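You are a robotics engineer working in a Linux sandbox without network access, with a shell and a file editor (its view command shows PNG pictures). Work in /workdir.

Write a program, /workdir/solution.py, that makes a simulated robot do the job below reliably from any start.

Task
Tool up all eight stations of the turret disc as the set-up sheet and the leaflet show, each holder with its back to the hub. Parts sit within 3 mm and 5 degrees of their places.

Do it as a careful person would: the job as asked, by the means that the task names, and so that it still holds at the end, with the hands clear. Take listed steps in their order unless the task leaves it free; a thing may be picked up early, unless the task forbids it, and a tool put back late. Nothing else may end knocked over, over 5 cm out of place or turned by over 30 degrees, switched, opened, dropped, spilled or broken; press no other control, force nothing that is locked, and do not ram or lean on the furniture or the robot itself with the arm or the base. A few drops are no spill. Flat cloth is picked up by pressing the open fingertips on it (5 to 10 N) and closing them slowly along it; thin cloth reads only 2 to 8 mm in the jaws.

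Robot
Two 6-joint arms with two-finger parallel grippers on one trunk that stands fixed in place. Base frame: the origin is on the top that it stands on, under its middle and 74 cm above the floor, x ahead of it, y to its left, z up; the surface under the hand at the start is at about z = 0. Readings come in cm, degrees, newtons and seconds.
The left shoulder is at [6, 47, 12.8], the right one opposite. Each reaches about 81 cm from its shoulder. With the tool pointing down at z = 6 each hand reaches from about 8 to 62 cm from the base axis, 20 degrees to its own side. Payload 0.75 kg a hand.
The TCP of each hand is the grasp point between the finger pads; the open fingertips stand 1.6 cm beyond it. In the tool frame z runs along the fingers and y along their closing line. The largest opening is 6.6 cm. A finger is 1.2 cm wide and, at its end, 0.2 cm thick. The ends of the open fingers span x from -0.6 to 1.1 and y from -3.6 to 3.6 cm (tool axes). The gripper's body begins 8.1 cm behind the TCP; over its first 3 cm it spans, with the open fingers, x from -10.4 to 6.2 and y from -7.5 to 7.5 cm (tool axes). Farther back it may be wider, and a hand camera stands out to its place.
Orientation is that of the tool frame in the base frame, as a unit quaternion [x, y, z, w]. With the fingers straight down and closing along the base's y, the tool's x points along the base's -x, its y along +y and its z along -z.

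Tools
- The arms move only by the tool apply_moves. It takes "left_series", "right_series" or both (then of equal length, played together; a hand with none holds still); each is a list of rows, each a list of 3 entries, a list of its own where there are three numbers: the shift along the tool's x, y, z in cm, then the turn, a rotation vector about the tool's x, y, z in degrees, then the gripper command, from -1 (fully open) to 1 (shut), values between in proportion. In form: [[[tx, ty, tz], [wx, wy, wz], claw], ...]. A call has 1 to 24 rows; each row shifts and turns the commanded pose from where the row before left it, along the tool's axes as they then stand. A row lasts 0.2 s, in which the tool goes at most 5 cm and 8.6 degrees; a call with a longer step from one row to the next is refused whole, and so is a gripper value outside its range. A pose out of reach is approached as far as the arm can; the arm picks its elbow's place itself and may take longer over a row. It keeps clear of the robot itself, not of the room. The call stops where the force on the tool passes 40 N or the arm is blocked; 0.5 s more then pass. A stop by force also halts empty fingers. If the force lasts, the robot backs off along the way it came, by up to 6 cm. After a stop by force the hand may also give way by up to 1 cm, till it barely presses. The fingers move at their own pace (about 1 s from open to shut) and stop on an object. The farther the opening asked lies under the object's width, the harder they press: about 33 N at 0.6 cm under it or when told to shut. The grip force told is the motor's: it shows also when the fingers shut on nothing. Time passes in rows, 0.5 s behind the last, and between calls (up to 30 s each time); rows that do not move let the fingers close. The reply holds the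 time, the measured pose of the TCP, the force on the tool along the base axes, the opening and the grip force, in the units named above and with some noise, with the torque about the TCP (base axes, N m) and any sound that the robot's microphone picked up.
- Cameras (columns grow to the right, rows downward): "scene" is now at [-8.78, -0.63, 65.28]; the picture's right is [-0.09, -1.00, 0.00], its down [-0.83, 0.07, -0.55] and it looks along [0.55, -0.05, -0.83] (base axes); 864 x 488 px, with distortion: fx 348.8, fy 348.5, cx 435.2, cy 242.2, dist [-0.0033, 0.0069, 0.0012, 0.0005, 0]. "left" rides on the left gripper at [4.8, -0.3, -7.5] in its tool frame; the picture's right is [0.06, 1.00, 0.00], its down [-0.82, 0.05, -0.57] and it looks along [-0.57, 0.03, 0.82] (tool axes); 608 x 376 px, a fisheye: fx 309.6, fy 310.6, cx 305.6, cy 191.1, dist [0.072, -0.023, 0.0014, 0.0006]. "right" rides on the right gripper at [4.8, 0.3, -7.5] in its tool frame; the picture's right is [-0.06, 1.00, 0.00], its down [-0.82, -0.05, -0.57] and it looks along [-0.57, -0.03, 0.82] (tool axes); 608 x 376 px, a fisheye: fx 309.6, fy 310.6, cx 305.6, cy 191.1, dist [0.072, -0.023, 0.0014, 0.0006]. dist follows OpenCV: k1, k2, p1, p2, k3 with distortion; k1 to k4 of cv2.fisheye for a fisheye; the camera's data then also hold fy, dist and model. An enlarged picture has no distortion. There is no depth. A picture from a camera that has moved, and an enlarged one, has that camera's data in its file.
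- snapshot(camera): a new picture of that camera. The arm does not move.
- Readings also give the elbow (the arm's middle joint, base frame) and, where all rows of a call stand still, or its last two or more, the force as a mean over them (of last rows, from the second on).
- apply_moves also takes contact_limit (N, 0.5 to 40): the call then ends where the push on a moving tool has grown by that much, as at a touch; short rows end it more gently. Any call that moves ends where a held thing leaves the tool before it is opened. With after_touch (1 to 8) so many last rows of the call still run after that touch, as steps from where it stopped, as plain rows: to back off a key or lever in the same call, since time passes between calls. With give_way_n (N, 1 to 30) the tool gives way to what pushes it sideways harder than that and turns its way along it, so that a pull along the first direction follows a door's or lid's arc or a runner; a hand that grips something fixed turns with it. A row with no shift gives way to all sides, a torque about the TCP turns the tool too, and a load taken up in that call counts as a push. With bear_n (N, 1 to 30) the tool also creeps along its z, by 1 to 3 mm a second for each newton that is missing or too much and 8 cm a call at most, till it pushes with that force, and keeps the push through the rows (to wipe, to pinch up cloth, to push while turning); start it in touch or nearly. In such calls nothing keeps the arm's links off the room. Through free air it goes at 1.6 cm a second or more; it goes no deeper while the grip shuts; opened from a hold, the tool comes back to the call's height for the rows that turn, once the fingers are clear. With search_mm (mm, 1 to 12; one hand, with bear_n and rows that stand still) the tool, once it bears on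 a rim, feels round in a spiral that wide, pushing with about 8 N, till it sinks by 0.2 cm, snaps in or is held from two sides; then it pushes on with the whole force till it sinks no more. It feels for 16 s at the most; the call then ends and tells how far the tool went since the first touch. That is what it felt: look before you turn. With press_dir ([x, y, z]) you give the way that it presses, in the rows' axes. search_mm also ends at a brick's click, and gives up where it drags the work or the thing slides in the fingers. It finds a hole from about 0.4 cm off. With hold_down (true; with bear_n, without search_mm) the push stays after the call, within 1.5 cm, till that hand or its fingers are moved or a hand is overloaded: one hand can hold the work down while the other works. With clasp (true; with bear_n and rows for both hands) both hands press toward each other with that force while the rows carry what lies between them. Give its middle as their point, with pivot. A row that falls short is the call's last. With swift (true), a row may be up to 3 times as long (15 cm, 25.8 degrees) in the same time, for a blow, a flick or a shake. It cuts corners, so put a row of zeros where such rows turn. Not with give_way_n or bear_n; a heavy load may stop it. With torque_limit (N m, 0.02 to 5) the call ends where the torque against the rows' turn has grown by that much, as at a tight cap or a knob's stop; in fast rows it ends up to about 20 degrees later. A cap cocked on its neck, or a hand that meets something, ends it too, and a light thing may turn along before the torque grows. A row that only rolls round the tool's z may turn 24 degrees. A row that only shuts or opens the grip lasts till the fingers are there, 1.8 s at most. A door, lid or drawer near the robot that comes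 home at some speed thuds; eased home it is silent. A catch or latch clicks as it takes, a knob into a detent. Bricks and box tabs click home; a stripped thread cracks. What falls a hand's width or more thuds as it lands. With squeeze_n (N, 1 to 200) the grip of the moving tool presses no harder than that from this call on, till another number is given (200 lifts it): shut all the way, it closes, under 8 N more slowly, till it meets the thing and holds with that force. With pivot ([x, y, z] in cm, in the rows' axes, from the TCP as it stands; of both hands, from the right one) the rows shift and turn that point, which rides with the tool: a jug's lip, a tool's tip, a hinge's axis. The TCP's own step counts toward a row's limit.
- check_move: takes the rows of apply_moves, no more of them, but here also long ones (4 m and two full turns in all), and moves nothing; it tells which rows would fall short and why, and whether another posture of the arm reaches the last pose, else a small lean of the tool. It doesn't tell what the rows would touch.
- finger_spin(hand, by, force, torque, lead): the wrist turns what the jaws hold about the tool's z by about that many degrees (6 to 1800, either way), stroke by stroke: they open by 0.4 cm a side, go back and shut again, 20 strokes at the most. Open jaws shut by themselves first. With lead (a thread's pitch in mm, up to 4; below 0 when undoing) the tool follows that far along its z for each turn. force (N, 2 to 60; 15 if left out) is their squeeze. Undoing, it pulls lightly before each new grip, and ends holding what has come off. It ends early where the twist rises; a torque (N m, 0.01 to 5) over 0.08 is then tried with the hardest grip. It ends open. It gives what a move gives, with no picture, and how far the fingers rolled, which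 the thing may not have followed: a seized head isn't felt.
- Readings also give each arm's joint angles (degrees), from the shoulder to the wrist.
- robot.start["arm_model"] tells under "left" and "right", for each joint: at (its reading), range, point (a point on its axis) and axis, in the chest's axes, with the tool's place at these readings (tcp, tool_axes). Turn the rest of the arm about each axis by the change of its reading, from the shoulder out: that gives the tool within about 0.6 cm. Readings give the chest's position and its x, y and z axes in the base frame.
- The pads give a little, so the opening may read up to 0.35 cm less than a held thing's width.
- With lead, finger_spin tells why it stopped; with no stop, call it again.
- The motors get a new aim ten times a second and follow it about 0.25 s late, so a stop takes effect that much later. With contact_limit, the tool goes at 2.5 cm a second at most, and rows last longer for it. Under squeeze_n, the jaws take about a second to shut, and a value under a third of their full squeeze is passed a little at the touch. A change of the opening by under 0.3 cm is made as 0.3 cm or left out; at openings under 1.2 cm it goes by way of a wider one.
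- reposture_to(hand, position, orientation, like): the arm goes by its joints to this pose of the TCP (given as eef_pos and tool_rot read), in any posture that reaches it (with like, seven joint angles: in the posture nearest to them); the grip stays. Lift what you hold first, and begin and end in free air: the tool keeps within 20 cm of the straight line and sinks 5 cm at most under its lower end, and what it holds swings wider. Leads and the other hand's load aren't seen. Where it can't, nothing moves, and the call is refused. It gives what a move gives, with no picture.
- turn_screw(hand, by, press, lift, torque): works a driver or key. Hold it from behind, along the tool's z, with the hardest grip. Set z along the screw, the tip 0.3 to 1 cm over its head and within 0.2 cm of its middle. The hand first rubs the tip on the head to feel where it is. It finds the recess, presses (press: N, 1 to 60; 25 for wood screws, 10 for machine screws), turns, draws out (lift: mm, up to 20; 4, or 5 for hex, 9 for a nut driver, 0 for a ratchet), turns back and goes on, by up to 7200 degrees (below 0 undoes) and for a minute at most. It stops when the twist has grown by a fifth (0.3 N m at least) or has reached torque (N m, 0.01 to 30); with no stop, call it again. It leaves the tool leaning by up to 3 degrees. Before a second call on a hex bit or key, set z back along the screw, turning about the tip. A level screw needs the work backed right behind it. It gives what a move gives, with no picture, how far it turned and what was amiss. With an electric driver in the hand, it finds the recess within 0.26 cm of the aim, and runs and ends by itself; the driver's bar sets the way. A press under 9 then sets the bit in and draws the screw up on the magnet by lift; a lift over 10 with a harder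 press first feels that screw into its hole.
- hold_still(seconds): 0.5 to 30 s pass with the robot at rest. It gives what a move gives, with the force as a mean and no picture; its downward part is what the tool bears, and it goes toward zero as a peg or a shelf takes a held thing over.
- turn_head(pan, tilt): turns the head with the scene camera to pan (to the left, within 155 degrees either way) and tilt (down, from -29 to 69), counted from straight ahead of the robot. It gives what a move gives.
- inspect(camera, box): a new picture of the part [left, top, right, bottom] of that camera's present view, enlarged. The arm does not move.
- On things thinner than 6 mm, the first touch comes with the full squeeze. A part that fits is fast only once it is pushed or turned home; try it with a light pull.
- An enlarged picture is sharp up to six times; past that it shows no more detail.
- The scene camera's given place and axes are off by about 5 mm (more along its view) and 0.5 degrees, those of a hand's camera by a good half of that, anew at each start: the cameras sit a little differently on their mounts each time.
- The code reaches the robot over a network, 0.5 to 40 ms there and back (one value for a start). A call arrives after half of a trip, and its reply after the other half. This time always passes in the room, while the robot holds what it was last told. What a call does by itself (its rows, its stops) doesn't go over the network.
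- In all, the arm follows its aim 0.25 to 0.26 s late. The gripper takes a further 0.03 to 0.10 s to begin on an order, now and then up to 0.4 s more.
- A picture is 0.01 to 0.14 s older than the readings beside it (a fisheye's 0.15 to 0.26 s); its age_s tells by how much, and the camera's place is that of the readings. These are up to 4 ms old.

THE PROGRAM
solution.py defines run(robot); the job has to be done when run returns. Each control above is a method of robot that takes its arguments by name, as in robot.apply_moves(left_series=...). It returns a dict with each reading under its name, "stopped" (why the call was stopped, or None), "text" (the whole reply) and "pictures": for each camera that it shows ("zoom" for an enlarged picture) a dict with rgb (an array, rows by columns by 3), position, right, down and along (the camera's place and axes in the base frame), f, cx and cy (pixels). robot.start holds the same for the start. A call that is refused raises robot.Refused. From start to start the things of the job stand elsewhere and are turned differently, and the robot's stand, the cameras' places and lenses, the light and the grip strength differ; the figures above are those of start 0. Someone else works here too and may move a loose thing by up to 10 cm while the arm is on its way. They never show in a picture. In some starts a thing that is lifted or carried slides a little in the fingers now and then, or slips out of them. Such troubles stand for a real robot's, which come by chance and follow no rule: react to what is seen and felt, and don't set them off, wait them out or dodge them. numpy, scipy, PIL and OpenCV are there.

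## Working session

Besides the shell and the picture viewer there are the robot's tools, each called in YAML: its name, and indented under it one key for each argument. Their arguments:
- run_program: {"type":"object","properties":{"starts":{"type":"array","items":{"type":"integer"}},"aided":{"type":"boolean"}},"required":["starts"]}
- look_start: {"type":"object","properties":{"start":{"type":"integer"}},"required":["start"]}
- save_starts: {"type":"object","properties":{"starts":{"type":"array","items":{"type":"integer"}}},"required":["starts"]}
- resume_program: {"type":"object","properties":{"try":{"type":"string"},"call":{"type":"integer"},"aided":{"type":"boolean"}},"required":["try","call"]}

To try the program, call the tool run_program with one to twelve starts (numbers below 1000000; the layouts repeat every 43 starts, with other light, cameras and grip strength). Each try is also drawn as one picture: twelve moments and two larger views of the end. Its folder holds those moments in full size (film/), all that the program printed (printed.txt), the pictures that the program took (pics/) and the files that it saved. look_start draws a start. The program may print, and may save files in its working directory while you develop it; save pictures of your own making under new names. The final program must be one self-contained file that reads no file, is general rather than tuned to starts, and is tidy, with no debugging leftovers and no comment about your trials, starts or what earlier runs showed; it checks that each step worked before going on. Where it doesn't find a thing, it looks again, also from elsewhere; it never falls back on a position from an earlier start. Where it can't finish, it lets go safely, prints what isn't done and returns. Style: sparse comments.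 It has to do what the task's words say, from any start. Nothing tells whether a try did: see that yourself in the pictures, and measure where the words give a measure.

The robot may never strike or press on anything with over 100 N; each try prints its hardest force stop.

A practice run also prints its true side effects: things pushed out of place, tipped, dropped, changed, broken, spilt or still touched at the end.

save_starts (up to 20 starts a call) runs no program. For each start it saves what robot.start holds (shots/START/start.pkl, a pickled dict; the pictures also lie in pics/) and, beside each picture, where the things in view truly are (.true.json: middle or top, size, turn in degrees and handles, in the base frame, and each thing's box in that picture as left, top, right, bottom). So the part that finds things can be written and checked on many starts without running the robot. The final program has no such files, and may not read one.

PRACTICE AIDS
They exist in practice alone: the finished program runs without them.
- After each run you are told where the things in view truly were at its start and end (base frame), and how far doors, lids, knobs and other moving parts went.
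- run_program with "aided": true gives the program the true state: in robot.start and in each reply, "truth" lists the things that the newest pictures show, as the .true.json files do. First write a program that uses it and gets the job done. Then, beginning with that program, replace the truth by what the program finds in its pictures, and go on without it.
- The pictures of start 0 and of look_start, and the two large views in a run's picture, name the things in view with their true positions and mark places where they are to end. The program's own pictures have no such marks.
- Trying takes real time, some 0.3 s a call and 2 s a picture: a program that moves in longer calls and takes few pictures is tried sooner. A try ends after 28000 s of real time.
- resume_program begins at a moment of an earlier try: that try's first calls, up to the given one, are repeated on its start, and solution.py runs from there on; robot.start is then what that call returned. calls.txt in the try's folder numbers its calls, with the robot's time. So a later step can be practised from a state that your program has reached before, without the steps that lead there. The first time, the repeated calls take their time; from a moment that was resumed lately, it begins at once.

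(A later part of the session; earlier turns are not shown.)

run_program:
  starts: [93,57,58,60,61,65,67,68]
  aided: true

```text
start 93: the program ran to its end; ended at 907 s after 739 calls; force stops 0; side effects: none; picture: runs/034_start93/film.png
truly, at the start (base frame, cm): black turning holder middle [15.5, 2.3, 1.8], turned -139.0 degrees; black turning holder middle [35.0, 23.0, 3.6], turned -90.0 degrees; black turning holder middle [44.8, 25.1, 3.7], turned -157.0 degrees; silver boring holder middle [10.1, 10.8, 3.3], turned 128.0 degrees; silver boring holder middle [35.0, 34.1, 3.9], turned -90.0 degrees; silver boring holder middle [51.1, 38.0, 3.3], turned -98.0 degrees; red station stopper middle [40.6, -44.6, 2.4], turned -153.0 degrees; red station stopper middle [51.3, -31.1, 2.4], turned 135.0 degrees; brass sleeve middle [13.1, -31.5, 1.9], turned 61.0 degrees; brass sleeve middle [41.9, -27.6, 1.9], turned -113.0 degrees; gold spot drill middle [30.5, -34.0, 4.3], turned -90.0 degrees; long reamer middle [37.5, -34.0, 6.2], turned -90.0 degrees; thick black drill middle [37.5, -40.0, 5.7], turned -90.0 degrees
truly, at the end (base frame, cm): black turning holder middle [45.1, -8.1, 7.0], turned -45.0 degrees; black turning holder middle [25.6, 0.0, 7.0], turned 180.0 degrees; black turning holder middle [45.1, 8.0, 7.0], turned 44.0 degrees; silver boring holder middle [30.1, -7.0, 7.3], turned -135.0 degrees; silver boring holder middle [46.8, 0.0, 7.3], turned 0.0 degrees; silver boring holder middle [30.1, 6.9, 7.3], turned 136.0 degrees; red station stopper middle [37.0, -9.4, 6.4], turned -105.0 degrees; brass sleeve middle [30.2, -7.0, 9.9], turned -150.0 degrees; brass sleeve middle [30.2, 6.9, 9.9], turned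 143.0 degrees; gold spot drill middle [30.1, -7.0, 11.5], turned 149.0 degrees; long reamer middle [30.2, 6.9, 13.4], turned 104.0 degrees; thick black drill middle [46.7, 0.0, 12.9], turned -121.0 degrees
All eight stations are tooled up.

start 57: the program ran to its end; ended at 1082 s after 859 calls; force stops 0; side effects: none; picture: runs/034_start57/film.png
truly, at the start (base frame, cm): black turning holder middle [12.6, 25.8, 1.8], turned -68.0 degrees; black turning holder middle [30.0, 18.0, 3.6], turned -90.0 degrees; black turning holder middle [46.9, 21.6, 1.3], turned -6.0 degrees; silver boring holder middle [9.4, 32.5, 3.3], turned -118.0 degrees; silver boring holder middle [30.0, 29.1, 3.9], turned -90.0 degrees; silver boring holder middle [45.5, 9.0, 3.3], turned 166.0 degrees; red station stopper middle [9.9, -21.9, 1.5], turned 69.0 degrees; red station stopper middle [13.5, -11.3, 2.4], turned -107.0 degrees; brass sleeve middle [9.3, -24.3, 1.9], turned -77.0 degrees; brass sleeve middle [40.2, -20.7, 1.9], turned -82.0 degrees; gold spot drill middle [25.5, -39.0, 4.3], turned -90.0 degrees; long reamer middle [32.5, -39.0, 6.2], turned -90.0 degrees; thick black drill middle [32.5, -45.0, 5.7], turned -90.0 degrees; set-up sheet middle [56.9, -29.3, 13.3], turned -86.0 degrees; leaflet middle [61.8, 18.3, 13.3], turned -89.0 degrees
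truly, at the end (base frame, cm): black turning holder middle [40.1, 3.1, 7.0], turned 44.0 degrees; black turning holder middle [20.6, -5.0, 7.0], turned -180.0 degrees; black turning holder middle [40.1, -13.0, 7.0], turned -45.0 degrees; silver boring holder middle [41.8, -5.0, 7.3], turned 0.0 degrees; silver boring holder middle [25.1, -11.9, 7.3], turned -135.0 degrees; silver boring holder middle [25.1, 2.0, 7.3], turned 135.0 degrees; red station stopper middle [32.0, -14.4, 6.4], turned -139.0 degrees; red station stopper middle [32.0, 4.4, 6.4], turned -154.0 degrees; brass sleeve middle [25.1, 1.9, 9.9], turned -120.0 degrees; brass sleeve middle [25.2, -11.8, 9.9], turned -52.0 degrees; gold spot drill middle [25.2, -11.8, 11.5], turned -16.0 degrees; long reamer middle [25.2, 1.9, 13.4], turned 90.0 degrees; thick black drill middle [41.7, -5.1, 12.9], turned 16.0 degrees; set-up sheet middle [56.9, -29.3, 13.3], turned -86.0 degrees
All eight stations are tooled up.

start 58: the program ran to its end; ended at 911 s after 737 calls; force stops 0; side effects: none; picture: runs/034_start58/film.png
truly, at the start (base frame, cm): black turning holder middle [24.2, 44.1, 2.9], turned -88.0 degrees; black turning holder middle [35.0, 28.0, 3.6], turned -90.0 degrees; black turning holder middle [42.0, 28.0, 3.6], turned -90.0 degrees; silver boring holder middle [15.5, 36.4, 3.3], turned -7.0 degrees; silver boring holder middle [35.0, 39.1, 3.9], turned -90.0 degrees; silver boring holder middle [51.0, 31.7, 3.3], turned -142.0 degrees; red station stopper middle [34.1, -40.7, 2.4], turned 27.0 degrees; red station stopper middle [24.8, -36.3, 2.4], turned 143.0 degrees; brass sleeve middle [31.3, -9.1, 1.9], turned -155.0 degrees; brass sleeve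 middle [47.0, -17.2, 1.9], turned 42.0 degrees; gold spot drill middle [30.5, -29.0, 4.3], turned -90.0 degrees; long reamer middle [37.5, -29.0, 6.2], turned -90.0 degrees; thick black drill middle [37.5, -35.0, 5.7], turned -90.0 degrees; masking tape middle [68.0, -51.0, 1.3], turned -90.0 degrees; set-up sheet middle [61.6, -19.7, 13.3], turned -91.0 degrees; leaflet middle [66.8, 29.9, 13.3], turned -88.0 degrees
truly, at the end (base frame, cm): black turning holder middle [25.6, 5.0, 7.0], turned 180.0 degrees; black turning holder middle [45.1, -3.0, 7.0], turned -45.0 degrees; black turning holder middle [45.0, 13.1, 7.0], turned 45.0 degrees; silver boring holder middle [30.1, 11.9, 7.3], turned 136.0 degrees; silver boring holder middle [46.8, 5.0, 7.3], turned 0.0 degrees; silver boring holder middle [30.1, -1.9, 7.3], turned -135.0 degrees; red station stopper middle [37.0, 14.4, 6.4], turned 42.0 degrees; red station stopper middle [37.0, -4.4, 6.4], turned 68.0 degrees; brass sleeve middle [30.1, 11.9, 9.9], turned -170.0 degrees; brass sleeve middle [30.1, -1.9, 9.9], turned 176.0 degrees; gold spot drill middle [30.2, -1.9, 11.5], turned 45.0 degrees; long reamer middle [30.1, 11.9, 13.4], turned 74.0 degrees; thick black drill middle [46.7, 5.0, 12.9], turned -150.0 degrees
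All eight stations are tooled up.

start 60: the program ran to its end; ended at 931 s after 770 calls; force stops 0; side effects: none; picture: runs/034_start60/film.png
truly, at the start (base frame, cm): black turning holder middle [14.3, 10.6, 1.8], turned 105.0 degrees; black turning holder middle [30.0, 28.0, 3.6], turned -90.0 degrees; black turning holder middle [44.6, 34.3, 3.8], turned -172.0 degrees; silver boring holder middle [10.1, 22.3, 3.3], turned -139.0 degrees; silver boring holder middle [30.0, 39.1, 3.9], turned -90.0 degrees; silver boring holder middle [37.0, 39.1, 3.9], turned -90.0 degrees; red station stopper middle [40.3, -24.3, 2.4], turned -91.0 degrees; red station stopper middle [15.6, -14.0, 2.4], turned -5.0 degrees; brass sleeve middle [42.6, -12.4, 1.9], turned -118.0 degrees; brass sleeve middle [43.8, -29.5, 1.9], turned -130.0 degrees; gold spot drill middle [25.5, -29.0, 4.3], turned -90.0 degrees; long reamer middle [32.5, -29.0, 6.2], turned -90.0 degrees; thick black drill middle [32.5, -35.0, 5.7], turned -90.0 degrees; set-up sheet middle [59.5, -16.2, 13.3], turned -88.0 degrees; leaflet middle [57.3, 31.1, 13.3], turned -91.0 degrees; masking tape middle [63.0, -51.0, 1.3], turned -90.0 degrees
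truly, at the end (base frame, cm): black turning holder middle [20.6, 5.0, 7.0], turned 179.0 degrees; black turning holder middle [40.1, 13.1, 7.0], turned 45.0 degrees; black turning holder middle [40.0, -3.1, 7.0], turned -45.0 degrees; silver boring holder middle [41.8, 5.0, 7.3], turned 1.0 degrees; silver boring holder middle [25.1, 11.9, 7.3], turned 136.0 degrees; silver boring holder middle [25.1, -1.9, 7.3], turned -135.0 degrees; red station stopper middle [32.0, -4.4, 6.4], turned -105.0 degrees; red station stopper middle [32.0, 14.4, 6.4], turned 25.0 degrees; brass sleeve middle [25.1, 11.8, 9.9], turned -135.0 degrees; brass sleeve middle [25.1, -1.9, 9.9], turned -129.0 degrees; gold spot drill middle [25.1, -1.9, 11.5], turned 165.0 degrees; long reamer middle [25.1, 11.9, 13.4], turned 30.0 degrees; thick black drill middle [41.8, 5.0, 12.9], turned 60.0 degrees; leaflet middle [57.3, 31.1, 13.3], turned -91.0 degrees
All eight stations are tooled up.

start 61: the program ran to its end; ended at 876 s after 737 calls; force stops 0; side effects: none; picture: runs/034_start61/film.png
truly, at the start (base frame, cm): black turning holder middle [32.8, 43.3, 1.8], turned 136.0 degrees; black turning holder middle [30.0, 18.0, 3.6], turned -90.0 degrees; black turning holder middle [37.0, 18.0, 3.6], turned -90.0 degrees; silver boring holder middle [23.0, 29.1, 3.9], turned -90.0 degrees; silver boring holder middle [30.0, 29.1, 3.9], turned -90.0 degrees; silver boring holder middle [37.0, 29.1, 3.9], turned -90.0 degrees; red station stopper middle [21.2, -50.6, 2.4], turned 110.0 degrees; red station stopper middle [11.1, -0.2, 2.4], turned -33.0 degrees; brass sleeve middle [40.6, -50.8, 1.9], turned 98.0 degrees; brass sleeve middle [7.6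, -24.6, 1.9], turned -146.0 degrees; gold spot drill middle [25.5, -39.0, 4.3], turned -90.0 degrees; long reamer middle [32.5, -39.0, 6.2], turned -90.0 degrees; thick black drill middle [32.5, -45.0, 5.7], turned -90.0 degrees; set-up sheet middle [60.9, -26.7, 13.3], turned -90.0 degrees; leaflet middle [55.7, 22.6, 13.3], turned -76.0 degrees
truly, at the end (base frame, cm): black turning holder middle [40.1, -13.1, 7.0], turned -45.0 degrees; black turning holder middle [20.6, -5.0, 7.0], turned -180.0 degrees; black turning holder middle [40.0, 3.0, 7.0], turned 45.0 degrees; silver boring holder middle [41.8, -5.0, 7.3], turned -1.0 degrees; silver boring holder middle [25.1, -12.0, 7.3], turned -134.0 degrees; silver boring holder middle [25.1, 2.0, 7.3], turned 135.0 degrees; red station stopper middle [32.0, -14.4, 6.4], turned 169.0 degrees; red station stopper middle [32.0, 4.4, 6.4], turned 10.0 degrees; brass sleeve middle [25.2, -11.9, 9.9], turned -81.0 degrees; brass sleeve middle [25.1, 1.9, 9.9], turned 111.0 degrees; gold spot drill middle [25.1, -11.9, 11.5], turned -75.0 degrees; long reamer middle [25.1, 1.9, 13.4], turned 179.0 degrees; thick black drill middle [41.7, -5.0, 12.9], turned 151.0 degrees
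All eight stations are tooled up.

start 65: the program ran to its end; ended at 1064 s after 837 calls; force stops 0; side effects: none; picture: runs/034_start65/film.png
truly, at the start (base frame, cm): black turning holder middle [5.8, 22.9, 1.8], turned -42.0 degrees; black turning holder middle [35.0, 23.0, 3.6], turned -90.0 degrees; black turning holder middle [52.6, 17.6, 1.8], turned -31.0 degrees; silver boring holder middle [18.0, 31.6, 3.3], turned -58.0 degrees; silver boring holder middle [35.0, 34.1, 3.9], turned -90.0 degrees; silver boring holder middle [51.5, 27.9, 3.3], turned -144.0 degrees; red station stopper middle [42.0, -29.5, 2.4], turned 0.0 degrees; red station stopper middle [23.4, -24.0, 2.4], turned -99.0 degrees; brass sleeve middle [46.8, -38.8, 1.9], turned 100.0 degrees; brass sleeve middle [42.4, -14.7, 1.9], turned 137.0 degrees; gold spot drill middle [30.5, -34.0, 4.3], turned -90.0 degrees; long reamer middle [37.5, -34.0, 6.2], turned -90.0 degrees; thick black drill middle [37.5, -40.0, 5.7], turned -90.0 degrees; set-up sheet middle [64.1, -23.5, 13.3], turned -94.0 degrees; leaflet middle [66.9, 25.7, 13.3], turned -88.0 degrees
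truly, at the end (base frame, cm): black turning holder middle [45.0, -8.1, 7.0], turned -45.0 degrees; black turning holder middle [45.1, 8.1, 7.0], turned 45.0 degrees; black turning holder middle [25.6, 0.0, 7.0], turned -180.0 degrees; silver boring holder middle [30.1, 6.9, 7.3], turned 135.0 degrees; silver boring holder middle [46.8, 0.0, 7.3], turned 0.0 degrees; silver boring holder middle [30.1, -6.9, 7.3], turned -135.0 degrees; red station stopper middle [37.0, -9.4, 6.4], turned 106.0 degrees; red station stopper middle [37.0, 9.4, 6.4], turned -99.0 degrees; brass sleeve middle [30.1, -6.8, 9.9], turned -126.0 degrees; brass sleeve middle [30.1, 6.9, 9.9], turned 121.0 degrees; gold spot drill middle [30.2, -6.8, 11.5], turned -13.0 degrees; long reamer middle [30.1, 6.9, 13.4], turned 60.0 degrees; thick black drill middle [46.7, 0.0, 12.9], turned 59.0 degrees
All eight stations are tooled up.

start 67: the program ran to its end; ended at 868 s after 543 calls; force stops 0; side effects: none; picture: runs/034_start67/film.png
truly, at the start (base frame, cm): black turning holder middle [19.5, 39.4, 1.8], turned -34.0 degrees; black turning holder middle [35.0, 23.0, 3.6], turned -90.0 degrees; black turning holder middle [47.2, 18.3, 1.3], turned -133.0 degrees; silver boring holder middle [28.0, 34.1, 3.9], turned -90.0 degrees; silver boring holder middle [35.0, 34.1, 3.9], turned -90.0 degrees; silver boring holder middle [50.7, 30.1, 3.3], turned -178.0 degrees; red station stopper middle [20.2, -28.2, 2.4], turned -28.0 degrees; red station stopper middle [21.2, 0.0, 2.4], turned -87.0 degrees; brass sleeve middle [26.1, -29.9, 1.9], turned -5.0 degrees; brass sleeve middle [48.3, -20.4, 1.9], turned -166.0 degrees; gold spot drill middle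 [30.5, -34.0, 4.3], turned -90.0 degrees; long reamer middle [37.5, -34.0, 6.2], turned -90.0 degrees; thick black drill middle [37.5, -40.0, 5.7], turned -90.0 degrees; set-up sheet middle [64.0, -24.3, 13.3], turned -83.0 degrees; masking tape middle [68.0, -56.0, 1.3], turned -90.0 degrees; leaflet middle [65.5, 26.8, 13.3], turned -89.0 degrees
truly, at the end (base frame, cm): black turning holder middle [45.0, 8.0, 7.0], turned 45.0 degrees; black turning holder middle [25.6, 0.0, 7.0], turned 179.0 degrees; black turning holder middle [45.1, -8.0, 7.0], turned -45.0 degrees; silver boring holder middle [28.0, 34.1, 3.9], turned -90.0 degrees; silver boring holder middle [35.0, 34.1, 3.9], turned -90.0 degrees; silver boring holder middle [30.1, 7.0, 7.3], turned 135.0 degrees; red station stopper middle [20.2, -28.2, 2.4], turned -28.0 degrees; red station stopper middle [21.2, 0.0, 2.4], turned -87.0 degrees; brass sleeve middle [26.1, -29.9, 1.9], turned -5.0 degrees; brass sleeve middle [48.3, -20.4, 1.9], turned -166.0 degrees; gold spot drill middle [30.5, -34.0, 4.3], turned -90.0 degrees; long reamer middle [37.5, -34.0, 6.2], turned -90.0 degrees; thick black drill middle [37.5, -40.0, 5.7], turned -90.0 degrees
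Not done: the silver holder of station 2.
Not done: the silver holder of station 5.
Not done: the red stopper of station 3.
Not done: the red stopper of station 7.
Not done: the brass sleeve of station 2.
Not done: the brass sleeve of station 8.
Not done: the gold drill of station 2.
Not done: the reamer of station 8.
Not done: the black drill of station 5.
Stopped because the silver holder is not where it was.

start 68: the program ran to its end; ended at 863 s after 702 calls; force stops 0; side effects: none; picture: runs/034_start68/film.png
truly, at the start (base frame, cm): black turning holder middle [28.0, 33.0, 3.6], turned -90.0 degrees; black turning holder middle [35.0, 33.0, 3.6], turned -90.0 degrees; black turning holder middle [48.0, 28.2, 1.4], turned -134.0 degrees; silver boring holder middle [11.6, 22.7, 3.3], turned -135.0 degrees; silver boring holder middle [35.0, 44.1, 3.9], turned -90.0 degrees; silver boring holder middle [42.8, 53.1, 3.3], turned 179.0 degrees; red station stopper middle [36.0, -35.0, 2.4], turned -110.0 degrees; red station stopper middle [18.1, -8.2, 2.4], turned 130.0 degrees; brass sleeve middle [45.5, -6.8, 1.9], turned 165.0 degrees; brass sleeve middle [26.5, -5.3, 1.9], turned 77.0 degrees; gold spot drill middle [30.5, -24.0, 4.3], turned -90.0 degrees; long reamer middle [37.5, -24.0, 6.2], turned -90.0 degrees; thick black drill middle [37.5, -30.0, 5.7], turned -90.0 degrees; set-up sheet middle [66.9, -12.1, 13.3], turned -92.0 degrees; leaflet middle [67.2, 34.8, 13.3], turned -88.0 degrees
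truly, at the end (base frame, cm): black turning holder middle [25.6, 10.0, 7.0], turned -180.0 degrees; black turning holder middle [45.1, 2.0, 7.0], turned -45.0 degrees; black turning holder middle [45.1, 18.0, 7.0], turned 45.0 degrees; silver boring holder middle [30.1, 16.9, 7.3], turned 135.0 degrees; silver boring holder middle [46.8, 10.0, 7.3], turned 0.0 degrees; silver boring holder middle [30.1, 3.0, 7.3], turned -134.0 degrees; red station stopper middle [37.0, 0.6, 6.4], turned -110.0 degrees; red station stopper middle [37.0, 19.4, 6.4], turned 25.0 degrees; brass sleeve middle [30.1, 3.1, 9.9], turned 107.0 degrees; brass sleeve middle [30.2, 16.8, 9.9], turned 15.0 degrees; gold spot drill middle [30.1, 3.1, 11.5], turned 75.0 degrees; long reamer middle [30.1, 16.8, 13.4], turned 46.0 degrees; thick black drill middle [46.7, 10.0, 12.9], turned -157.0 degrees
All eight stations are tooled up.
```

```bash
cd /workdir; tmp/sm 034; tmp/lg 034_start67 'found\|PLAN\|TROUBLE\|STOP\|see loose\|match' 190 | sed -n 1,200p | tail -n +60 | cut -c1-190 | head -80
```

```text
== 034_start57 All eight stations are tooled up.
[752 c573 p100] TROUBLE the red stopper had to be laid down 
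[789 c609 p108] narrow way right 4 3.0
[1082 c859 p148] end: wall 1329 cpu 151 MB 229
== 034_start58 All eight stations are tooled up.
[49 c36 p9] narrow way left 4 4.0
[849 c689 p125] narrow way right 4 4.0
[911 c737 p132] end: wall 1141 cpu 132 MB 241
== 034_start60 All eight stations are tooled up.
[931 c770 p131] end: wall 1231 cpu 145 MB 250
== 034_start61 All eight stations are tooled up.
[64 c49 p13] narrow way left 4 4.0
[876 c737 p128] end: wall 1167 cpu 127 MB 250
== 034_start65 All eight stations are tooled up.
[72 c57 p16] narrow way left 4 4.0
[124 c89 p25] narrow way right 4 4.0
[131 c93 p26] narrow way right 4 4.0
[545 c401 p72] push (0, 0) 0.33
[1064 c837 p138] end: wall 1289 cpu 130 MB 257
== 034_start67 Stopped because the silver holder is not where it was.
[320 c220 p49] TROUBLE something is in the way of the left hand 
[434 c295 p60] TROUBLE the SLV is not where it was 
[570 c381 p76] TROUBLE the SLV is not where it was 
[630 c416 p84] TROUBLE the SLV is not where it was 
[674 c442 p91] TROUBLE the SLV is not where it was 
[699 c458 p95] TROUBLE the SLV is not where it was 
[739 c484 p102] TROUBLE the SLV is not where it was 
[782 c501 p106] TROUBLE the SLV is not where it was 
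[820 c520 p111] TROUBLE the SLV is not where it was 
[862 c539 p116] TROUBLE the SLV is not where it was 
[868 c543 p116] end: wall 1164 cpu 293 MB 232
== 034_start68 All eight stations are tooled up.
[863 c702 p125] end: wall 1159 cpu 143 MB 254
== 034_start93 All eight stations are tooled up.
[907 c739 p128] end: wall 1162 cpu 126 MB 245
[304 c210 p48] PLAN BLK 6 at [19.7 39.6 1.7], ln 89, yaw -35 cost 8.3 left w3.0 lean27 c1.2 > right w3.6 lean59 c0.3
[315 c215 p49] see loose 0.66 169 30.6 d[0.09 -0.08 0.02][-0.3 1.4 0.4] true black [19.5, 39.4, 1.8] y-34.0 t90
[320 c220 p49] TROUBLE something is in the way of the left hand 
[324 c223 p49] PLAN BLK 6 at [19.8 39.5 1.7], ln 90, yaw -35 cost 8.7 left w3.0 lean13 c1.1 > right w3.6 lean55 c0.4
[329 c227 p50] see loose 0.69 145 30.3 d[0.03 -0.02 0.09][0.5 1. -0.] true black [19.5, 39.4, 1.8] y-34.0 t90
[339 c236 p51] PLAN BLK 6 at [19.9 39.6 6.3], ln 91, yaw -34 cost 7.6 left > right w3.6 lean56 c0.4
[375 c263 p54] PLAN BLK 6 at [19.6 5.7 14.3], ln 21, yaw 130 cost 2.4 right
[408 c291 p59] PLAN SLV 2 at [56.5 -13.5 2.9], ln 19, yaw -169 cost 2.5 right w3.6 lean25 c1.8
[434 c295 p60] see loose 0.23 126 4.1 d[-1.26 -1.44 0.08][-37.2 42.7 -170.] true brass [48.3, -20.4, 1.9] y-166.0 t0
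[434 c295 p60] TROUBLE the SLV is not where it was 
[466 c322 p68] match SLV [55.83 -13.55] 3 19.0 at [57.5 -14.6 5.3], ln 160, yaw -171
[466 c322 p68] match SLV [55.83 -17.75] 3 18.6 at [57.3 -16.3 2.2], ln 90, yaw -89
[466 c322 p68] match SLV [53.73 -10.75] 3 16.5 at [56.6 -13.1 2.2], ln 90, yaw -152
[466 c322 p68] match SLV [57.23 -21.25] 3 17.8 at [57.5 -19.1 2.2], ln 90, yaw 125
[466 c322 p68] match SLV [57.23 -24.75] 3 18.7 at [58.1 -22.3 2.1], ln 90, yaw -146
[466 c322 p68] found SLV 19 at [57.5 -14.6 5.3], ln 160, yaw -171
[466 c322 p68] PLAN SLV 8 at [51. 29.9 3.2], ln 0, yaw -178 cost 0.8 left w3.6 lean15 c0.1
[500 c330 p69] see loose 0.61 140 27.2 d[-0.06 -0.08 0.09][0. 0.6 0.1] true silve [50.7, 30.1, 3.3] y-178.0 t0
[516 c345 p70] PLAN SLV 8 at [50.9 29.7 7.7], ln 1, yaw -178 cost 1.0 left
[544 c373 p75] PLAN SLV 2 at [55.6 -7.7 3.4], ln 1, yaw -170 cost 7.4 right w3.6 lean30 c5.9
[570 c381 p76] see loose 0.24 157 -2.4 d[2.21 0.9 0.04][-1.8 7.2 -174.1] true black [45.1, -8.0, 7.0] y-45.0 t0
[570 c381 p76] TROUBLE the SLV is not where it was 
[608 c412 p83] match SLV [54.24 -11.16] 3 15.6 at [55.7 -10.4 4.2], ln 10, yaw 113
[608 c412 p83] match SLV [55.64 -19.56] 3 13.0 at [57.5 -19.5 3.2], ln 1, yaw 180
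[608 c412 p83] match SLV [53.54 -7.66] 3 15.8 at [55.5 -7. 6.4], ln 168, yaw 122
[608 c412 p83] match SLV [54.94 -14.66] 3 9.0 at [57.3 -15.3 3.2], ln 0, yaw 51
[608 c412 p83] match SLV [58.44 -21.66] 3 16.2 at [57.6 -19.6 3.2], ln 0, yaw -179
[608 c412 p83] found SLV 16 at [57.6 -19.6 3.2], ln 0, yaw -179
[608 c412 p83] PLAN SLV 2 at [57.6 -19.6 3.2], ln 0, yaw -179 cost 6.0 right w4.5 lean15 c4.6
[630 c416 p84] see loose 0.22 170 8.1 d[-0.18 -2.82 0.05][0.6 0.5 0.4] true brass [48.3, -20.4, 1.9] y-166.0 t0
[630 c416 p84] TROUBLE the SLV is not where it was 
[645 c437 p90] match SLV [57.64 -19.58] 3 14.4 at [58.9 -20.8 2.1], ln 90, yaw 125
[645 c437 p90] match SLV [58.34 -23.08] 3 15.2 at [59.1 -21.7 3.5], ln 17, yaw -171
[645 c437 p90] match SLV [58.34 -29.38] 3 10.1 at [58.7 -29.4 1.8], ln 89, yaw -88
[645 c437 p90] match SLV [56.24 -10.48] 3 13.3 at [58.1 -10.6 3.2], ln 5, yaw 13
[645 c437 p90] match SLV [54.84 -5.58] 3 8.6 at [57.4 -6.9 5.8], ln 172, yaw -78
[645 c437 p90] found SLV 15 at [59.1 -21.7 3.5], ln 17, yaw -171
[645 c437 p90] PLAN SLV 2 at [59.1 -21.7 3.5], ln 17, yaw -171 cost 1.5 right w3.6 lean22 c0.8
[674 c442 p91] see loose 0.23 96 0 d[3.79 1.61 3.5][165.7 51.3 -34.8] true brass [48.3, -20.4, 1.9] y-166.0 t0
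[674 c442 p91] TROUBLE the SLV is not where it was 
[684 c454 p94] match SLV [56.96 -21.02] 3 16.9 at [58.6 -21. 3.3], ln 175, yaw 95
[684 c454 p94] match SLV [55.56 -11.22] 3 13.6 at [56. -9.1 3.2], ln 179, yaw -77
[684 c454 p94] match SLV [56.96 -28.72] 3 13.5 at [59.1 -26.3 2.2], ln 90, yaw -91
[684 c454 p94] match SLV [56.26 -25.22] 3 16.1 at [57. -23.1 3.6], ln 8, yaw 6
[684 c454 p94] match SLV [59.06 -35.72] 3 15.8 at [57.7 -32.4 3.3], ln 110, yaw -91
[684 c454 p94] found SLV 17 at [58.6 -21. 3.3], ln 175, yaw 95
[684 c454 p94] PLAN SLV 2 at [57.5 -14.6 5.3], ln 160, yaw -171 cost 8.5 right w3.6 lean34 c3.4 > left w4.5 lean65 c0.1
[699 c458 p95] see loose 0.27 95 2.6 d[-1.3 0.85 -0.01][-0.3 -0.3 -9.8] true brass [48.3, -20.4, 1.9] y-166.0 t0
[699 c458 p95] TROUBLE the SLV is not where it was 
[718 c480 p101] match SLV [56.79 -15.28] 3 18.7 at [58.6 -16. 4.3], ln 22, yaw 178
[718 c480 p101] match SLV [56.79 -11.08] 3 17.9 at [57.4 -10.3 2.9], ln 72, yaw -54
[718 c480 p101] match SLV [58.89 -25.08] 3 11.5 at [59.3 -22.9 4.2], ln 9, yaw -170
[718 c480 p101] match SLV [57.49 -28.58] 3 11.7 at [59.6 -26.5 2.2], ln 91, yaw 59
[718 c480 p101] match SLV [55.39 -5.48] 3 6.9 at [56.9 -7.8 2.5], ln 91, yaw 107
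[718 c480 p101] found SLV 19 at [58.6 -16. 4.3], ln 22, yaw 178
[718 c480 p101] PLAN SLV 2 at [58.6 -16. 4.3], ln 22, yaw 178 cost 5.2 right w3.6 lean38 c4.5
[739 c484 p102] see loose 0.28 125 -1.2 d[-1.42 -2.01 0.07][6.3 -62.8 -159.4] true brass [48.3, -20.4, 1.9] y-166.0 t0
[739 c484 p102] TROUBLE the SLV is not where it was 
[749 c496 p105] match SLV [57.23 -15.28] 3 17.8 at [58.4 -15. 3.4], ln 97, yaw -96
[749 c496 p105] match SLV [56.53 -10.38] 3 15.2 at [56.4 -9.7 1.8], ln 90, yaw -171
[749 c496 p105] match SLV [59.33 -25.08] 3 13.9 at [59.3 -23.2 4.2], ln 6, yaw -172
[749 c496 p105] match SLV [55.13 -6.88] 3 14.0 at [56.1 -7.9 3.1], ln 3, yaw 10
[749 c496 p105] match SLV [61.43 -1.98] 2 0 at [63. -4.5 1.8], ln 90, yaw -82
[749 c496 p105] found SLV 18 at [58.4 -15. 3.4], ln 97, yaw -96
[749 c496 p105] PLAN SLV 5 at [58.6 -21. 3.3], ln 175, yaw 95 cost 11.7 right w1.6 lean41 c5.0 > left w4.5 lean100 c0.4
[782 c501 p106] see loose 0.22 120 5.1 d[0.44 -1.52 -0.03][-0.5 -1.2 -7.4] true brass [48.3, -20.4, 1.9] y-166.0 t0
[782 c501 p106] TROUBLE the SLV is not where it was 
[792 c516 p110] match SLV [57.9 -25.2] 3 18.5 at [59.2 -21.2 6.8], ln 159, yaw -180
[792 c516 p110] match SLV [57.9 -21.7] 3 16.6 at [59.4 -22.6 3.2], ln 0, yaw -179
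[792 c516 p110] match SLV [58.6 -31.5] 3 15.1 at [57.7 -32.4 3.6], ln 110, yaw -99
[792 c516 p110] match SLV [55.8 -13.3] 3 8.4 at [56.6 -14.5 3.6], ln 172, yaw -174
[792 c516 p110] match SLV [56.5 -9.8] 3 13.2 at [57.7 -10.7 3.3], ln 0, yaw -78
[792 c516 p110] found SLV 19 at [59.2 -21.2 6.8], ln 159, yaw -180
[792 c516 p110] PLAN SLV 5 at [59.2 -21.2 6.8], ln 159, yaw -180 cost 10.4 right w3.6 lean70 c2.5 > left w3.6 lean56 c0.3
[820 c520 p111] see loose 0.29 111 0 d[0.05 1.59 0.02][8.9 -57.9 -153.6] true brass [48.3, -20.4, 1.9] y-166.0 t0
[820 c520 p111] TROUBLE the SLV is not where it was 
[832 c535 p115] match SLV [58.47 -30.96] 3 9.7 at [57.1 -29. 3.3], ln 158, yaw 91
[832 c535 p115] match SLV [57.77 -21.16] 3 14.1 at [59.6 -19.1 2.2], ln 90, yaw 118
[832 c535 p115] match SLV [57.77 -27.46] 3 11.0 at [57.7 -26. 2.3], ln 89, yaw -124
[832 c535 p115] match SLV [56.37 -10.66] 2 9.7 at [58.2 -10.4 3.2], ln 0, yaw 21
```

```bash
cd /workdir && tmp/lg 034_start67 'stand\|found\|match SLV\|match silver\|cal rms\|sight' 170 | head -75; ls runs/034_start67/pics | sed -n 1,6p
```

```text
[11 c9 p1] sight disc 0.6 366 [1.29 0.01 -0.14 -0. 0.04 -0.04]
[11 c9 p1] cal rms 0.05 [37.49 0.15 -0.04]
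[22 c13 p2] sight disc 0.6 371 [0.58 0.4 0.19 0.02 -0.01 0.02]
[22 c13 p2] cal rms 0.11 [37.78 0.26 0.]
[25 c16 p3] sight disc 0.69 317 [0.28 -0.11 0.01 -0.01 -0. -0.]
[25 c16 p3] cal rms 0.1 [37.95 0.5 0.01]
[34 c20 p4] sight disc 0.65 417 [0.09 0.15 0.05 0. -0.01 0.]
[34 c20 p4] cal rms 0.14 [37.99 0.63 0.01]
[37 c23 p5] sight disc 0.67 377 [0.07 0.1 -0.03 0.01 -0. 0.]
[37 c23 p5] cal rms 0.18 [38.03 0.62 0.01]
[40 c26 p6] sight holder rack 0.57 203 [-0.49 -0.04 -0.05 -0.01 0.01 0.01]
[40 c26 p6] cal rms 0.2 [38.06 0.62 0.01 35.58 29.6 0.01]
[47 c32 p8] sight holder rack 0.51 160 [0.08 -0.05 -0.08 -0. -0.01 -0.]
[50 c35 p9] sight disc 0.63 515 [-0.08 -0.06 0.08 -0. -0. -0.01]
[65 c50 p14] sight holder rack 0.49 80 [-0.23 0.09 0.28 -0.01 -0. 0.]
[68 c53 p15] sight disc 0.71 225 [0.05 0. 0.02 0. -0.01 -0.]
[68 c53 p15] cal rms 0.33 [38.06 0.64 0.01 35.59 29.63 0.01]
[74 c59 p17] stand 0.38 324 63 [66.54 28.19] [([65.5, 26.8, 13.3], -89.0)]
[83 c64 p18] sight disc 0.66 329 [-0.77 0.33 -0.2 0.03 0. -0.1]
[83 c64 p18] cal rms 0.31 [36.19 -0.51 -0.03 34.86 28.54 -0.03]
[95 c69 p19] sight disc 0.71 331 [-0.02 0.04 -0.33 0. 0.01 0.01]
[95 c69 p19] cal rms 0.3 [36.72 -0.27 -0.01 35.07 28.77 -0.01]
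[99 c72 p20] sight disc 0.73 307 [-0.21 -0.02 0.12 -0. -0.01 -0.]
[99 c72 p20] cal rms 0.3 [36.89 -0.14 -0.01 35.13 28.89 -0.01]
[109 c76 p21] sight disc 0.71 355 [-0.03 0. 0.04 -0. 0. -0.]
[109 c76 p21] cal rms 0.29 [36.9 -0.14 -0.01 35.14 28.89 -0.01]
[116 c80 p22] sight disc 0.71 442 [0.04 0.02 -0. 0.01 0. 0.]
[116 c80 p22] cal rms 0.28 [37.01 -0.16 -0.01 35.18 28.87 -0.01]
[118 c83 p23] sight tool rack 0.65 262 [-0.34 -0.06 -0.06 0. -0. -0.01]
[118 c83 p23] cal rms 0.28 [37. -0.16 -0.01 35.18 28.88 -0.01 33.67 -31.22 -0.01]
[127 c92 p26] sight tool rack 0.58 165 [0.03 0.2 0.02 0.01 0.01 0.]
[131 c95 p27] sight tool rack 0.62 167 [0.25 0.04 -0.32 0. -0.02 0.01]
[138 c101 p29] sight tool rack 0.66 178 [0.03 -0.03 -0.03 0.01 -0.01 0.]
[148 c110 p32] cal rms 0.31 [37.06 -0.1 -0.01 35.2 28.93 -0.01 33.82 -31.08 -0.01]
[155 c116 p34] stand 0.35 385 65 [70.24 -24.59] [([64.0, -24.3, 13.3], -83.0)]
[164 c119 p34] match SLV [53.46 -7.8] 3 13.4 at [55.6 -7.7 3.4], ln 1, yaw -170
[164 c119 p34] match SLV [20.56 41.2] 3 19.5 at [18.6 40.7 1.8], ln 90, yaw -33
[164 c119 p34] match SLV [48.56 18.1] 3 18.5 at [48. 18.1 3.2], ln 180, yaw 31
[164 c119 p34] match SLV [50.66 30.7] 3 23.5 at [51. 29.9 3.2], ln 0, yaw -178
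[164 c119 p34] match SLV [54.16 -13.4] 3 12.7 at [56.2 -11.6 3.2], ln 0, yaw -79
[164 c119 p34] match SLV [55.56 -20.4] 3 9.4 at [57.3 -21. 2.8], ln 24, yaw -108
[164 c119 p34] match SLV [54.16 -16.9] 3 15.5 at [56.5 -13.5 2.9], ln 19, yaw -169
[164 c119 p34] match SLV [56.26 -9.9] 3 13.1 at [55.7 -7.7 3.3], ln 1, yaw -170
[164 c119 p34] match SLV [34.56 25.8] 3 25.7 at [35.1 24.7 3.2], ln 5, yaw 91
[164 c119 p34] match SLV [55.56 -25.3] 3 12.2 at [58. -22.9 2.2], ln 89, yaw -72
[164 c119 p34] match SLV [56.96 6.9] 3 0 at [59. 9.2 1.8], ln 90, yaw -24
[164 c119 p34] match SLV [57.66 -13.4] 3 12.5 at [56.8 -14.2 3.2], ln 0, yaw 170
[164 c119 p34] match SLV [35.26 22.3] 3 21.9 at [35.2 24.7 3.3], ln 6, yaw 89
[164 c119 p34] match SLV [57.66 -17.6] 3 0 at [59.2 -17.6 2.2], ln 90, yaw 114
[164 c119 p34] match SLV [56.26 -5.7] 3 13.6 at [55.7 -7.7 3.3], ln 1, yaw -170
[164 c119 p34] found black drill 26 at [37.2 -40.2 5.6], ln 1, yaw 0
[164 c119 p34] found reamer 13 at [37.2 -34. 6.1], ln 1, yaw 0
[164 c119 p34] found gold drill 13 at [30.4 -34.1 4.3], ln 0, yaw 0
[164 c119 p34] found BLK 48 at [47.4 18.1 1.2], ln 42, yaw -133
[164 c119 p34] found BLK 46 at [35.2 22.9 3.7], ln 1, yaw -90
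[164 c119 p34] found BLK 41 at [19.7 39.6 1.7], ln 89, yaw -35
[164 c119 p34] found red stopper 26 at [21.2 0.1 2.3], ln 0, yaw 0
[164 c119 p34] found brass sleeve 24 at [48. -20.6 2.2], ln 2, yaw 7
[164 c119 p34] found SLV 24 at [51. 29.9 3.2], ln 0, yaw -178
[164 c119 p34] found brass sleeve 17 at [25.9 -29.9 1.9], ln 1, yaw 0
[164 c119 p34] found red stopper 17 at [20. -28.2 2.3], ln 0, yaw -0
[164 c119 p34] found SLV 15 at [56.5 -13.5 2.9], ln 19, yaw -169
[164 c119 p34] found SLV 12 at [55.6 -7.7 3.4], ln 1, yaw -170
[440 c301 p61] sight disc 0.78 163 [0.03 0.01 -0.03 -0. -0.01 -0.]
[446 c307 p63] sight disc 0.69 269 [-0.06 -0.02 -0.14 0. -0. -0.]
[462 c319 p67] sight disc 0.78 82 [-0. -0.04 -0.04 0. -0. 0.]
[466 c322 p68] match SLV [55.83 -13.55] 3 19.0 at [57.5 -14.6 5.3], ln 160, yaw -171
[466 c322 p68] match SLV [55.83 -17.75] 3 18.6 at [57.3 -16.3 2.2], ln 90, yaw -89
[466 c322 p68] match SLV [53.73 -10.75] 3 16.5 at [56.6 -13.1 2.2], ln 90, yaw -152
[466 c322 p68] match SLV [57.23 -21.25] 3 17.8 at [57.5 -19.1 2.2], ln 90, yaw 125
[466 c322 p68] match SLV [57.23 -24.75] 3 18.7 at [58.1 -22.3 2.1], ln 90, yaw -146
[466 c322 p68] found SLV 19 at [57.5 -14.6 5.3], ln 160, yaw -171
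[586 c390 p77] sight disc 0.66 225 [-0.07 0.02 0.07 0. 0. -0.]
[587 c393 p78] sight disc 0.63 316 [0.07 0.14 0.07 0. -0.01 -0.]
[587 c393 p78] sight tool rack 0.54 269 [0.52 1.4 0.59 0.01 -0. -0.]
000_left.json
000_left.png
000_right.json
000_right.png
000_scene.json
000_scene.png
```

View /workdir/runs/034_start67/film.png

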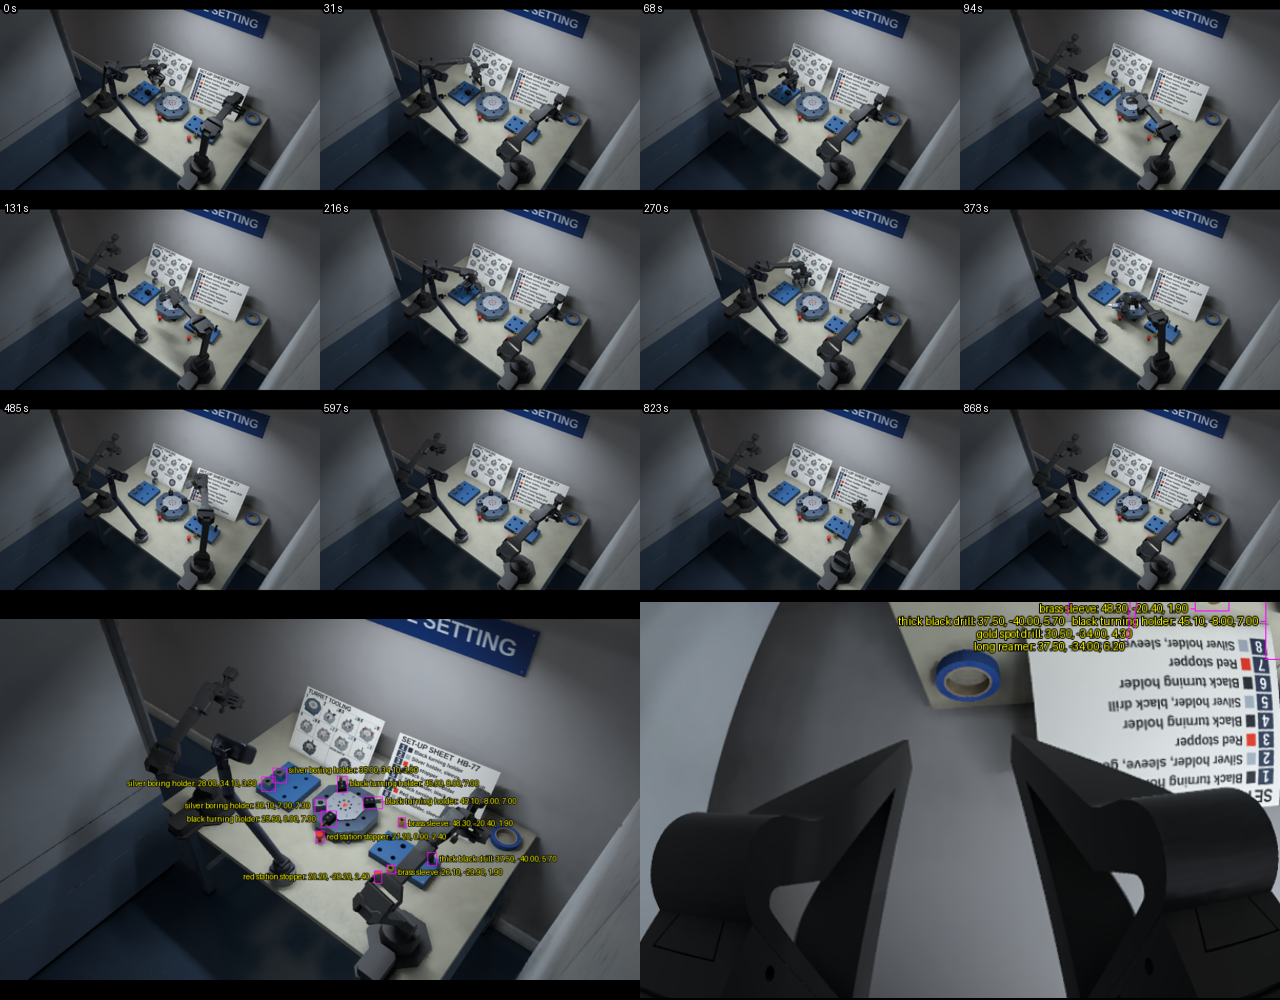

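```bash
cd /workdir && for r in runs/03[0134]_start* runs/029*; do echo $(basename $r) $(grep -h " stand " $r/log.txt | sed 's/.*stand//; s/  */ /g' | tr '\n' '|'); done; ls runs/034_start67/pics/*zoom.png | sed -n 30,36p; cat dev/mont.py tmp/mont.py 2>/dev/null
```

```text
030_start11 0.46 271 73 [65.48 8.55] []| 0.44 297 63 [ 65.77 -37.36] []|
030_start17 0.49 387 61 [58.02 31.16] [([57.3, 31.1, 13.3], -91.0)]| 0.41 335 64 [ 60.02 -16.65] [([57.3, 31.1, 13.3], -91.0)]|
030_start19 0.46 362 69 [61.41 32.79] [([61.0, 33.1, 13.3], -86.0)]| 0.49 309 64 [ 62.68 -14.21] [([61.0, 33.1, 13.3], -86.0)]|
030_start21 0.45 282 65 [67.07 37.99] []| 0.49 299 76 [ 66.31 -13.71] []|
030_start23 0.43 325 65 [62.11 27.58] [([62.1, 28.2, 13.3], -91.0)]| 0.47 380 70 [ 59.47 -19.09] []|
030_start40 0.27 348 53 [61.95 24. ] [([61.3, 23.6, 13.3], -88.0)]| 0.37 378 69 [ 59.1 -26.43] []|
031_start45 0.35 408 69 [55.29 38.23] [([55.1, 38.5, 13.3], -87.0)]| 0.6 335 62 [ 58.51 -16.58] [([55.1, 38.5, 13.3], -87.0), ([58.3, -16.8, 13.3], -90.0)]|
031_start49 0.36 350 69 [66.26 19.68] [([65.3, 19.7, 13.3], -90.0)]| 0.48 309 76 [ 65.8 -32.82] [([65.6, -32.0, 13.3], -87.0)]|
031_start53 0.49 353 72 [66.4 23.25] [([66.6, 23.3, 13.3], -90.0)]| 0.45 339 69 [ 65.3 -21.75] []|
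031_start59 0.35 364 65 [61.94 34.05] [([62.1, 33.0, 13.3], -90.0)]| 0.52 286 69 [ 59.03 -12.15] [([62.1, 33.0, 13.3], -90.0)]|
031_start63
031_start69 0.56 317 59 [66.86 30.1 ] []| 0.52 237 57 [ 60.75 -14.82] [([60.7, -14.7, 13.3], -91.0)]|
033_start47 0.42 370 62 [58.48 22.01] [([58.4, 22.7, 13.3], -84.0)]| 0.35 394 77 [ 60.57 -25.43] [([60.2, -25.1, 13.3], -96.0)]|
033_start50 0.49 339 67 [67.21 24.39] [([65.6, 23.5, 13.3], -92.0)]| 0.4 394 64 [ 66.09 -25.52] []|
033_start51 0.38 308 88 [66.98 12.42] []| 0.5 296 67 [ 68.05 -35.59] []|
033_start55 0.45 368 70 [64.84 18.84] [([65.5, 20.3, 13.3], -90.0)]| 0.39 334 67 [ 64.07 -27.64] [([63.8, -27.6, 13.3], -90.0)]|
033_start56 0.46 297 56 [61.28 38.94] [([60.9, 39.8, 13.3], -92.0)]| 0.49 290 80 [ 58.68 -13.34] [([60.9, 39.8, 13.3], -92.0)]|
033_start63 0.42 336 48 [64.65 34.47] [([64.9, 34.0, 13.3], -93.0)]| 0.57 271 62 [ 60.55 -14.39] []|
034_start57 0.4 311 70 [63.13 19.29] [([56.9, -29.3, 13.3], -86.0), ([61.8, 18.3, 13.3], -89.0)]| 0.39 387 56 [ 57.24 -29.49] [([56.9, -29.3, 13.3], -86.0)]|
034_start58 0.5 367 76 [67.62 29.06] [([66.8, 29.9, 13.3], -88.0)]| 0.55 322 80 [ 62.29 -20.13] [([61.6, -19.7, 13.3], -91.0)]|
034_start60 0.39 359 50 [58.08 31.24] [([57.3, 31.1, 13.3], -91.0)]| 0.41 421 69 [ 60.02 -16.48] [([57.3, 31.1, 13.3], -91.0)]|
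034_start61 0.42 416 65 [55.87 23.1 ] [([55.7, 22.6, 13.3], -76.0)]| 0.4 320 72 [ 61.24 -26.83] []|
034_start65 0.5 269 79 [67.41 26.66] [([66.9, 25.7, 13.3], -88.0)]| 0.57 266 86 [ 64.63 -23.21] []|
034_start67 0.38 324 63 [66.54 28.19] [([65.5, 26.8, 13.3], -89.0)]| 0.35 385 65 [ 70.24 -24.59] [([64.0, -24.3, 13.3], -83.0)]|
034_start68 0.53 244 76 [67.23 35.94] []| 0.4 240 55 [ 67.5 -12.09] []|
034_start93 0.31 354 54 [67.8 24.65] [([65.6, 23.5, 13.3], -92.0)]| 0.43 366 62 [ 66.32 -25.72] []|
029_start17 0.37 512 64 [58.03 31.29] [([57.3, 31.1, 13.3], -91.0)]| 0.48 271 72 [ 59.85 -16.65] [([57.3, 31.1, 13.3], -91.0)]|
029_start19 0.41 353 46 [61.38 33.7 ] [([61.0, 33.1, 13.3], -86.0)]| 0.56 352 62 [ 62.53 -14.19] [([61.0, 33.1, 13.3], -86.0)]|
029_start3 0.4 412 62 [59.7 18.92] [([59.9, 19.1, 13.3], -86.0)]| 0.45 388 66 [ 65.33 -27.14] []|
029_start31 0.45 344 71 [60.63 23.57] [([60.6, 22.8, 13.3], -92.0)]| 0.38 390 60 [ 57.52 -23.05] [([57.6, -23.3, 13.3], -91.0)]|
029_start6 0.54 238 66 [66.22 19.56] []| 0.49 400 65 [ 65.62 -32.89] [([65.6, -32.0, 13.3], -87.0)]|
029_start9 0.56 354 60 [60.97 33.09] [([61.7, 33.4, 13.3], -91.0)]| 0.42 372 73 [ 58.2 -21.34] [([61.7, 33.4, 13.3], -91.0)]|
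runs/034_start67/pics/123_zoom.png
runs/034_start67/pics/126_zoom.png
runs/034_start67/pics/130_zoom.png
runs/034_start67/pics/133_zoom.png
runs/034_start67/pics/136_zoom.png
runs/034_start67/pics/145_zoom.png
runs/034_start67/pics/160_zoom.png
import cv2, numpy as np, sys
def mont(files, out, cols=2, scale=1.0, label=True):
    ims=[cv2.imread(f) if isinstance(f,str) else f for f in files]
    ims=[cv2.resize(i,None,fx=scale,fy=scale,interpolation=cv2.INTER_AREA if scale<1 else cv2.INTER_CUBIC) for i in ims]
    h=max(i.shape[0] for i in ims); w=max(i.shape[1] for i in ims)
    rows=(len(ims)+cols-1)//cols
    m=np.zeros((rows*h,cols*w,3),np.uint8)
    for k,i in enumerate(ims):
        m[(k//cols)*h:(k//cols)*h+i.shape[0],(k%cols)*w:(k%cols)*w+i.shape[1]]=i
        if label and isinstance(files[k],str): cv2.putText(m,files[k].split('/')[-1][:-4],((k%cols)*w+3,(k//cols)*h+14),0,0.45,(0,255,255),1)
    cv2.imwrite(out,m)
if __name__=='__main__':
    mont(sys.argv[4:],sys.argv[1],int(sys.argv[2]),float(sys.argv[3]))
```

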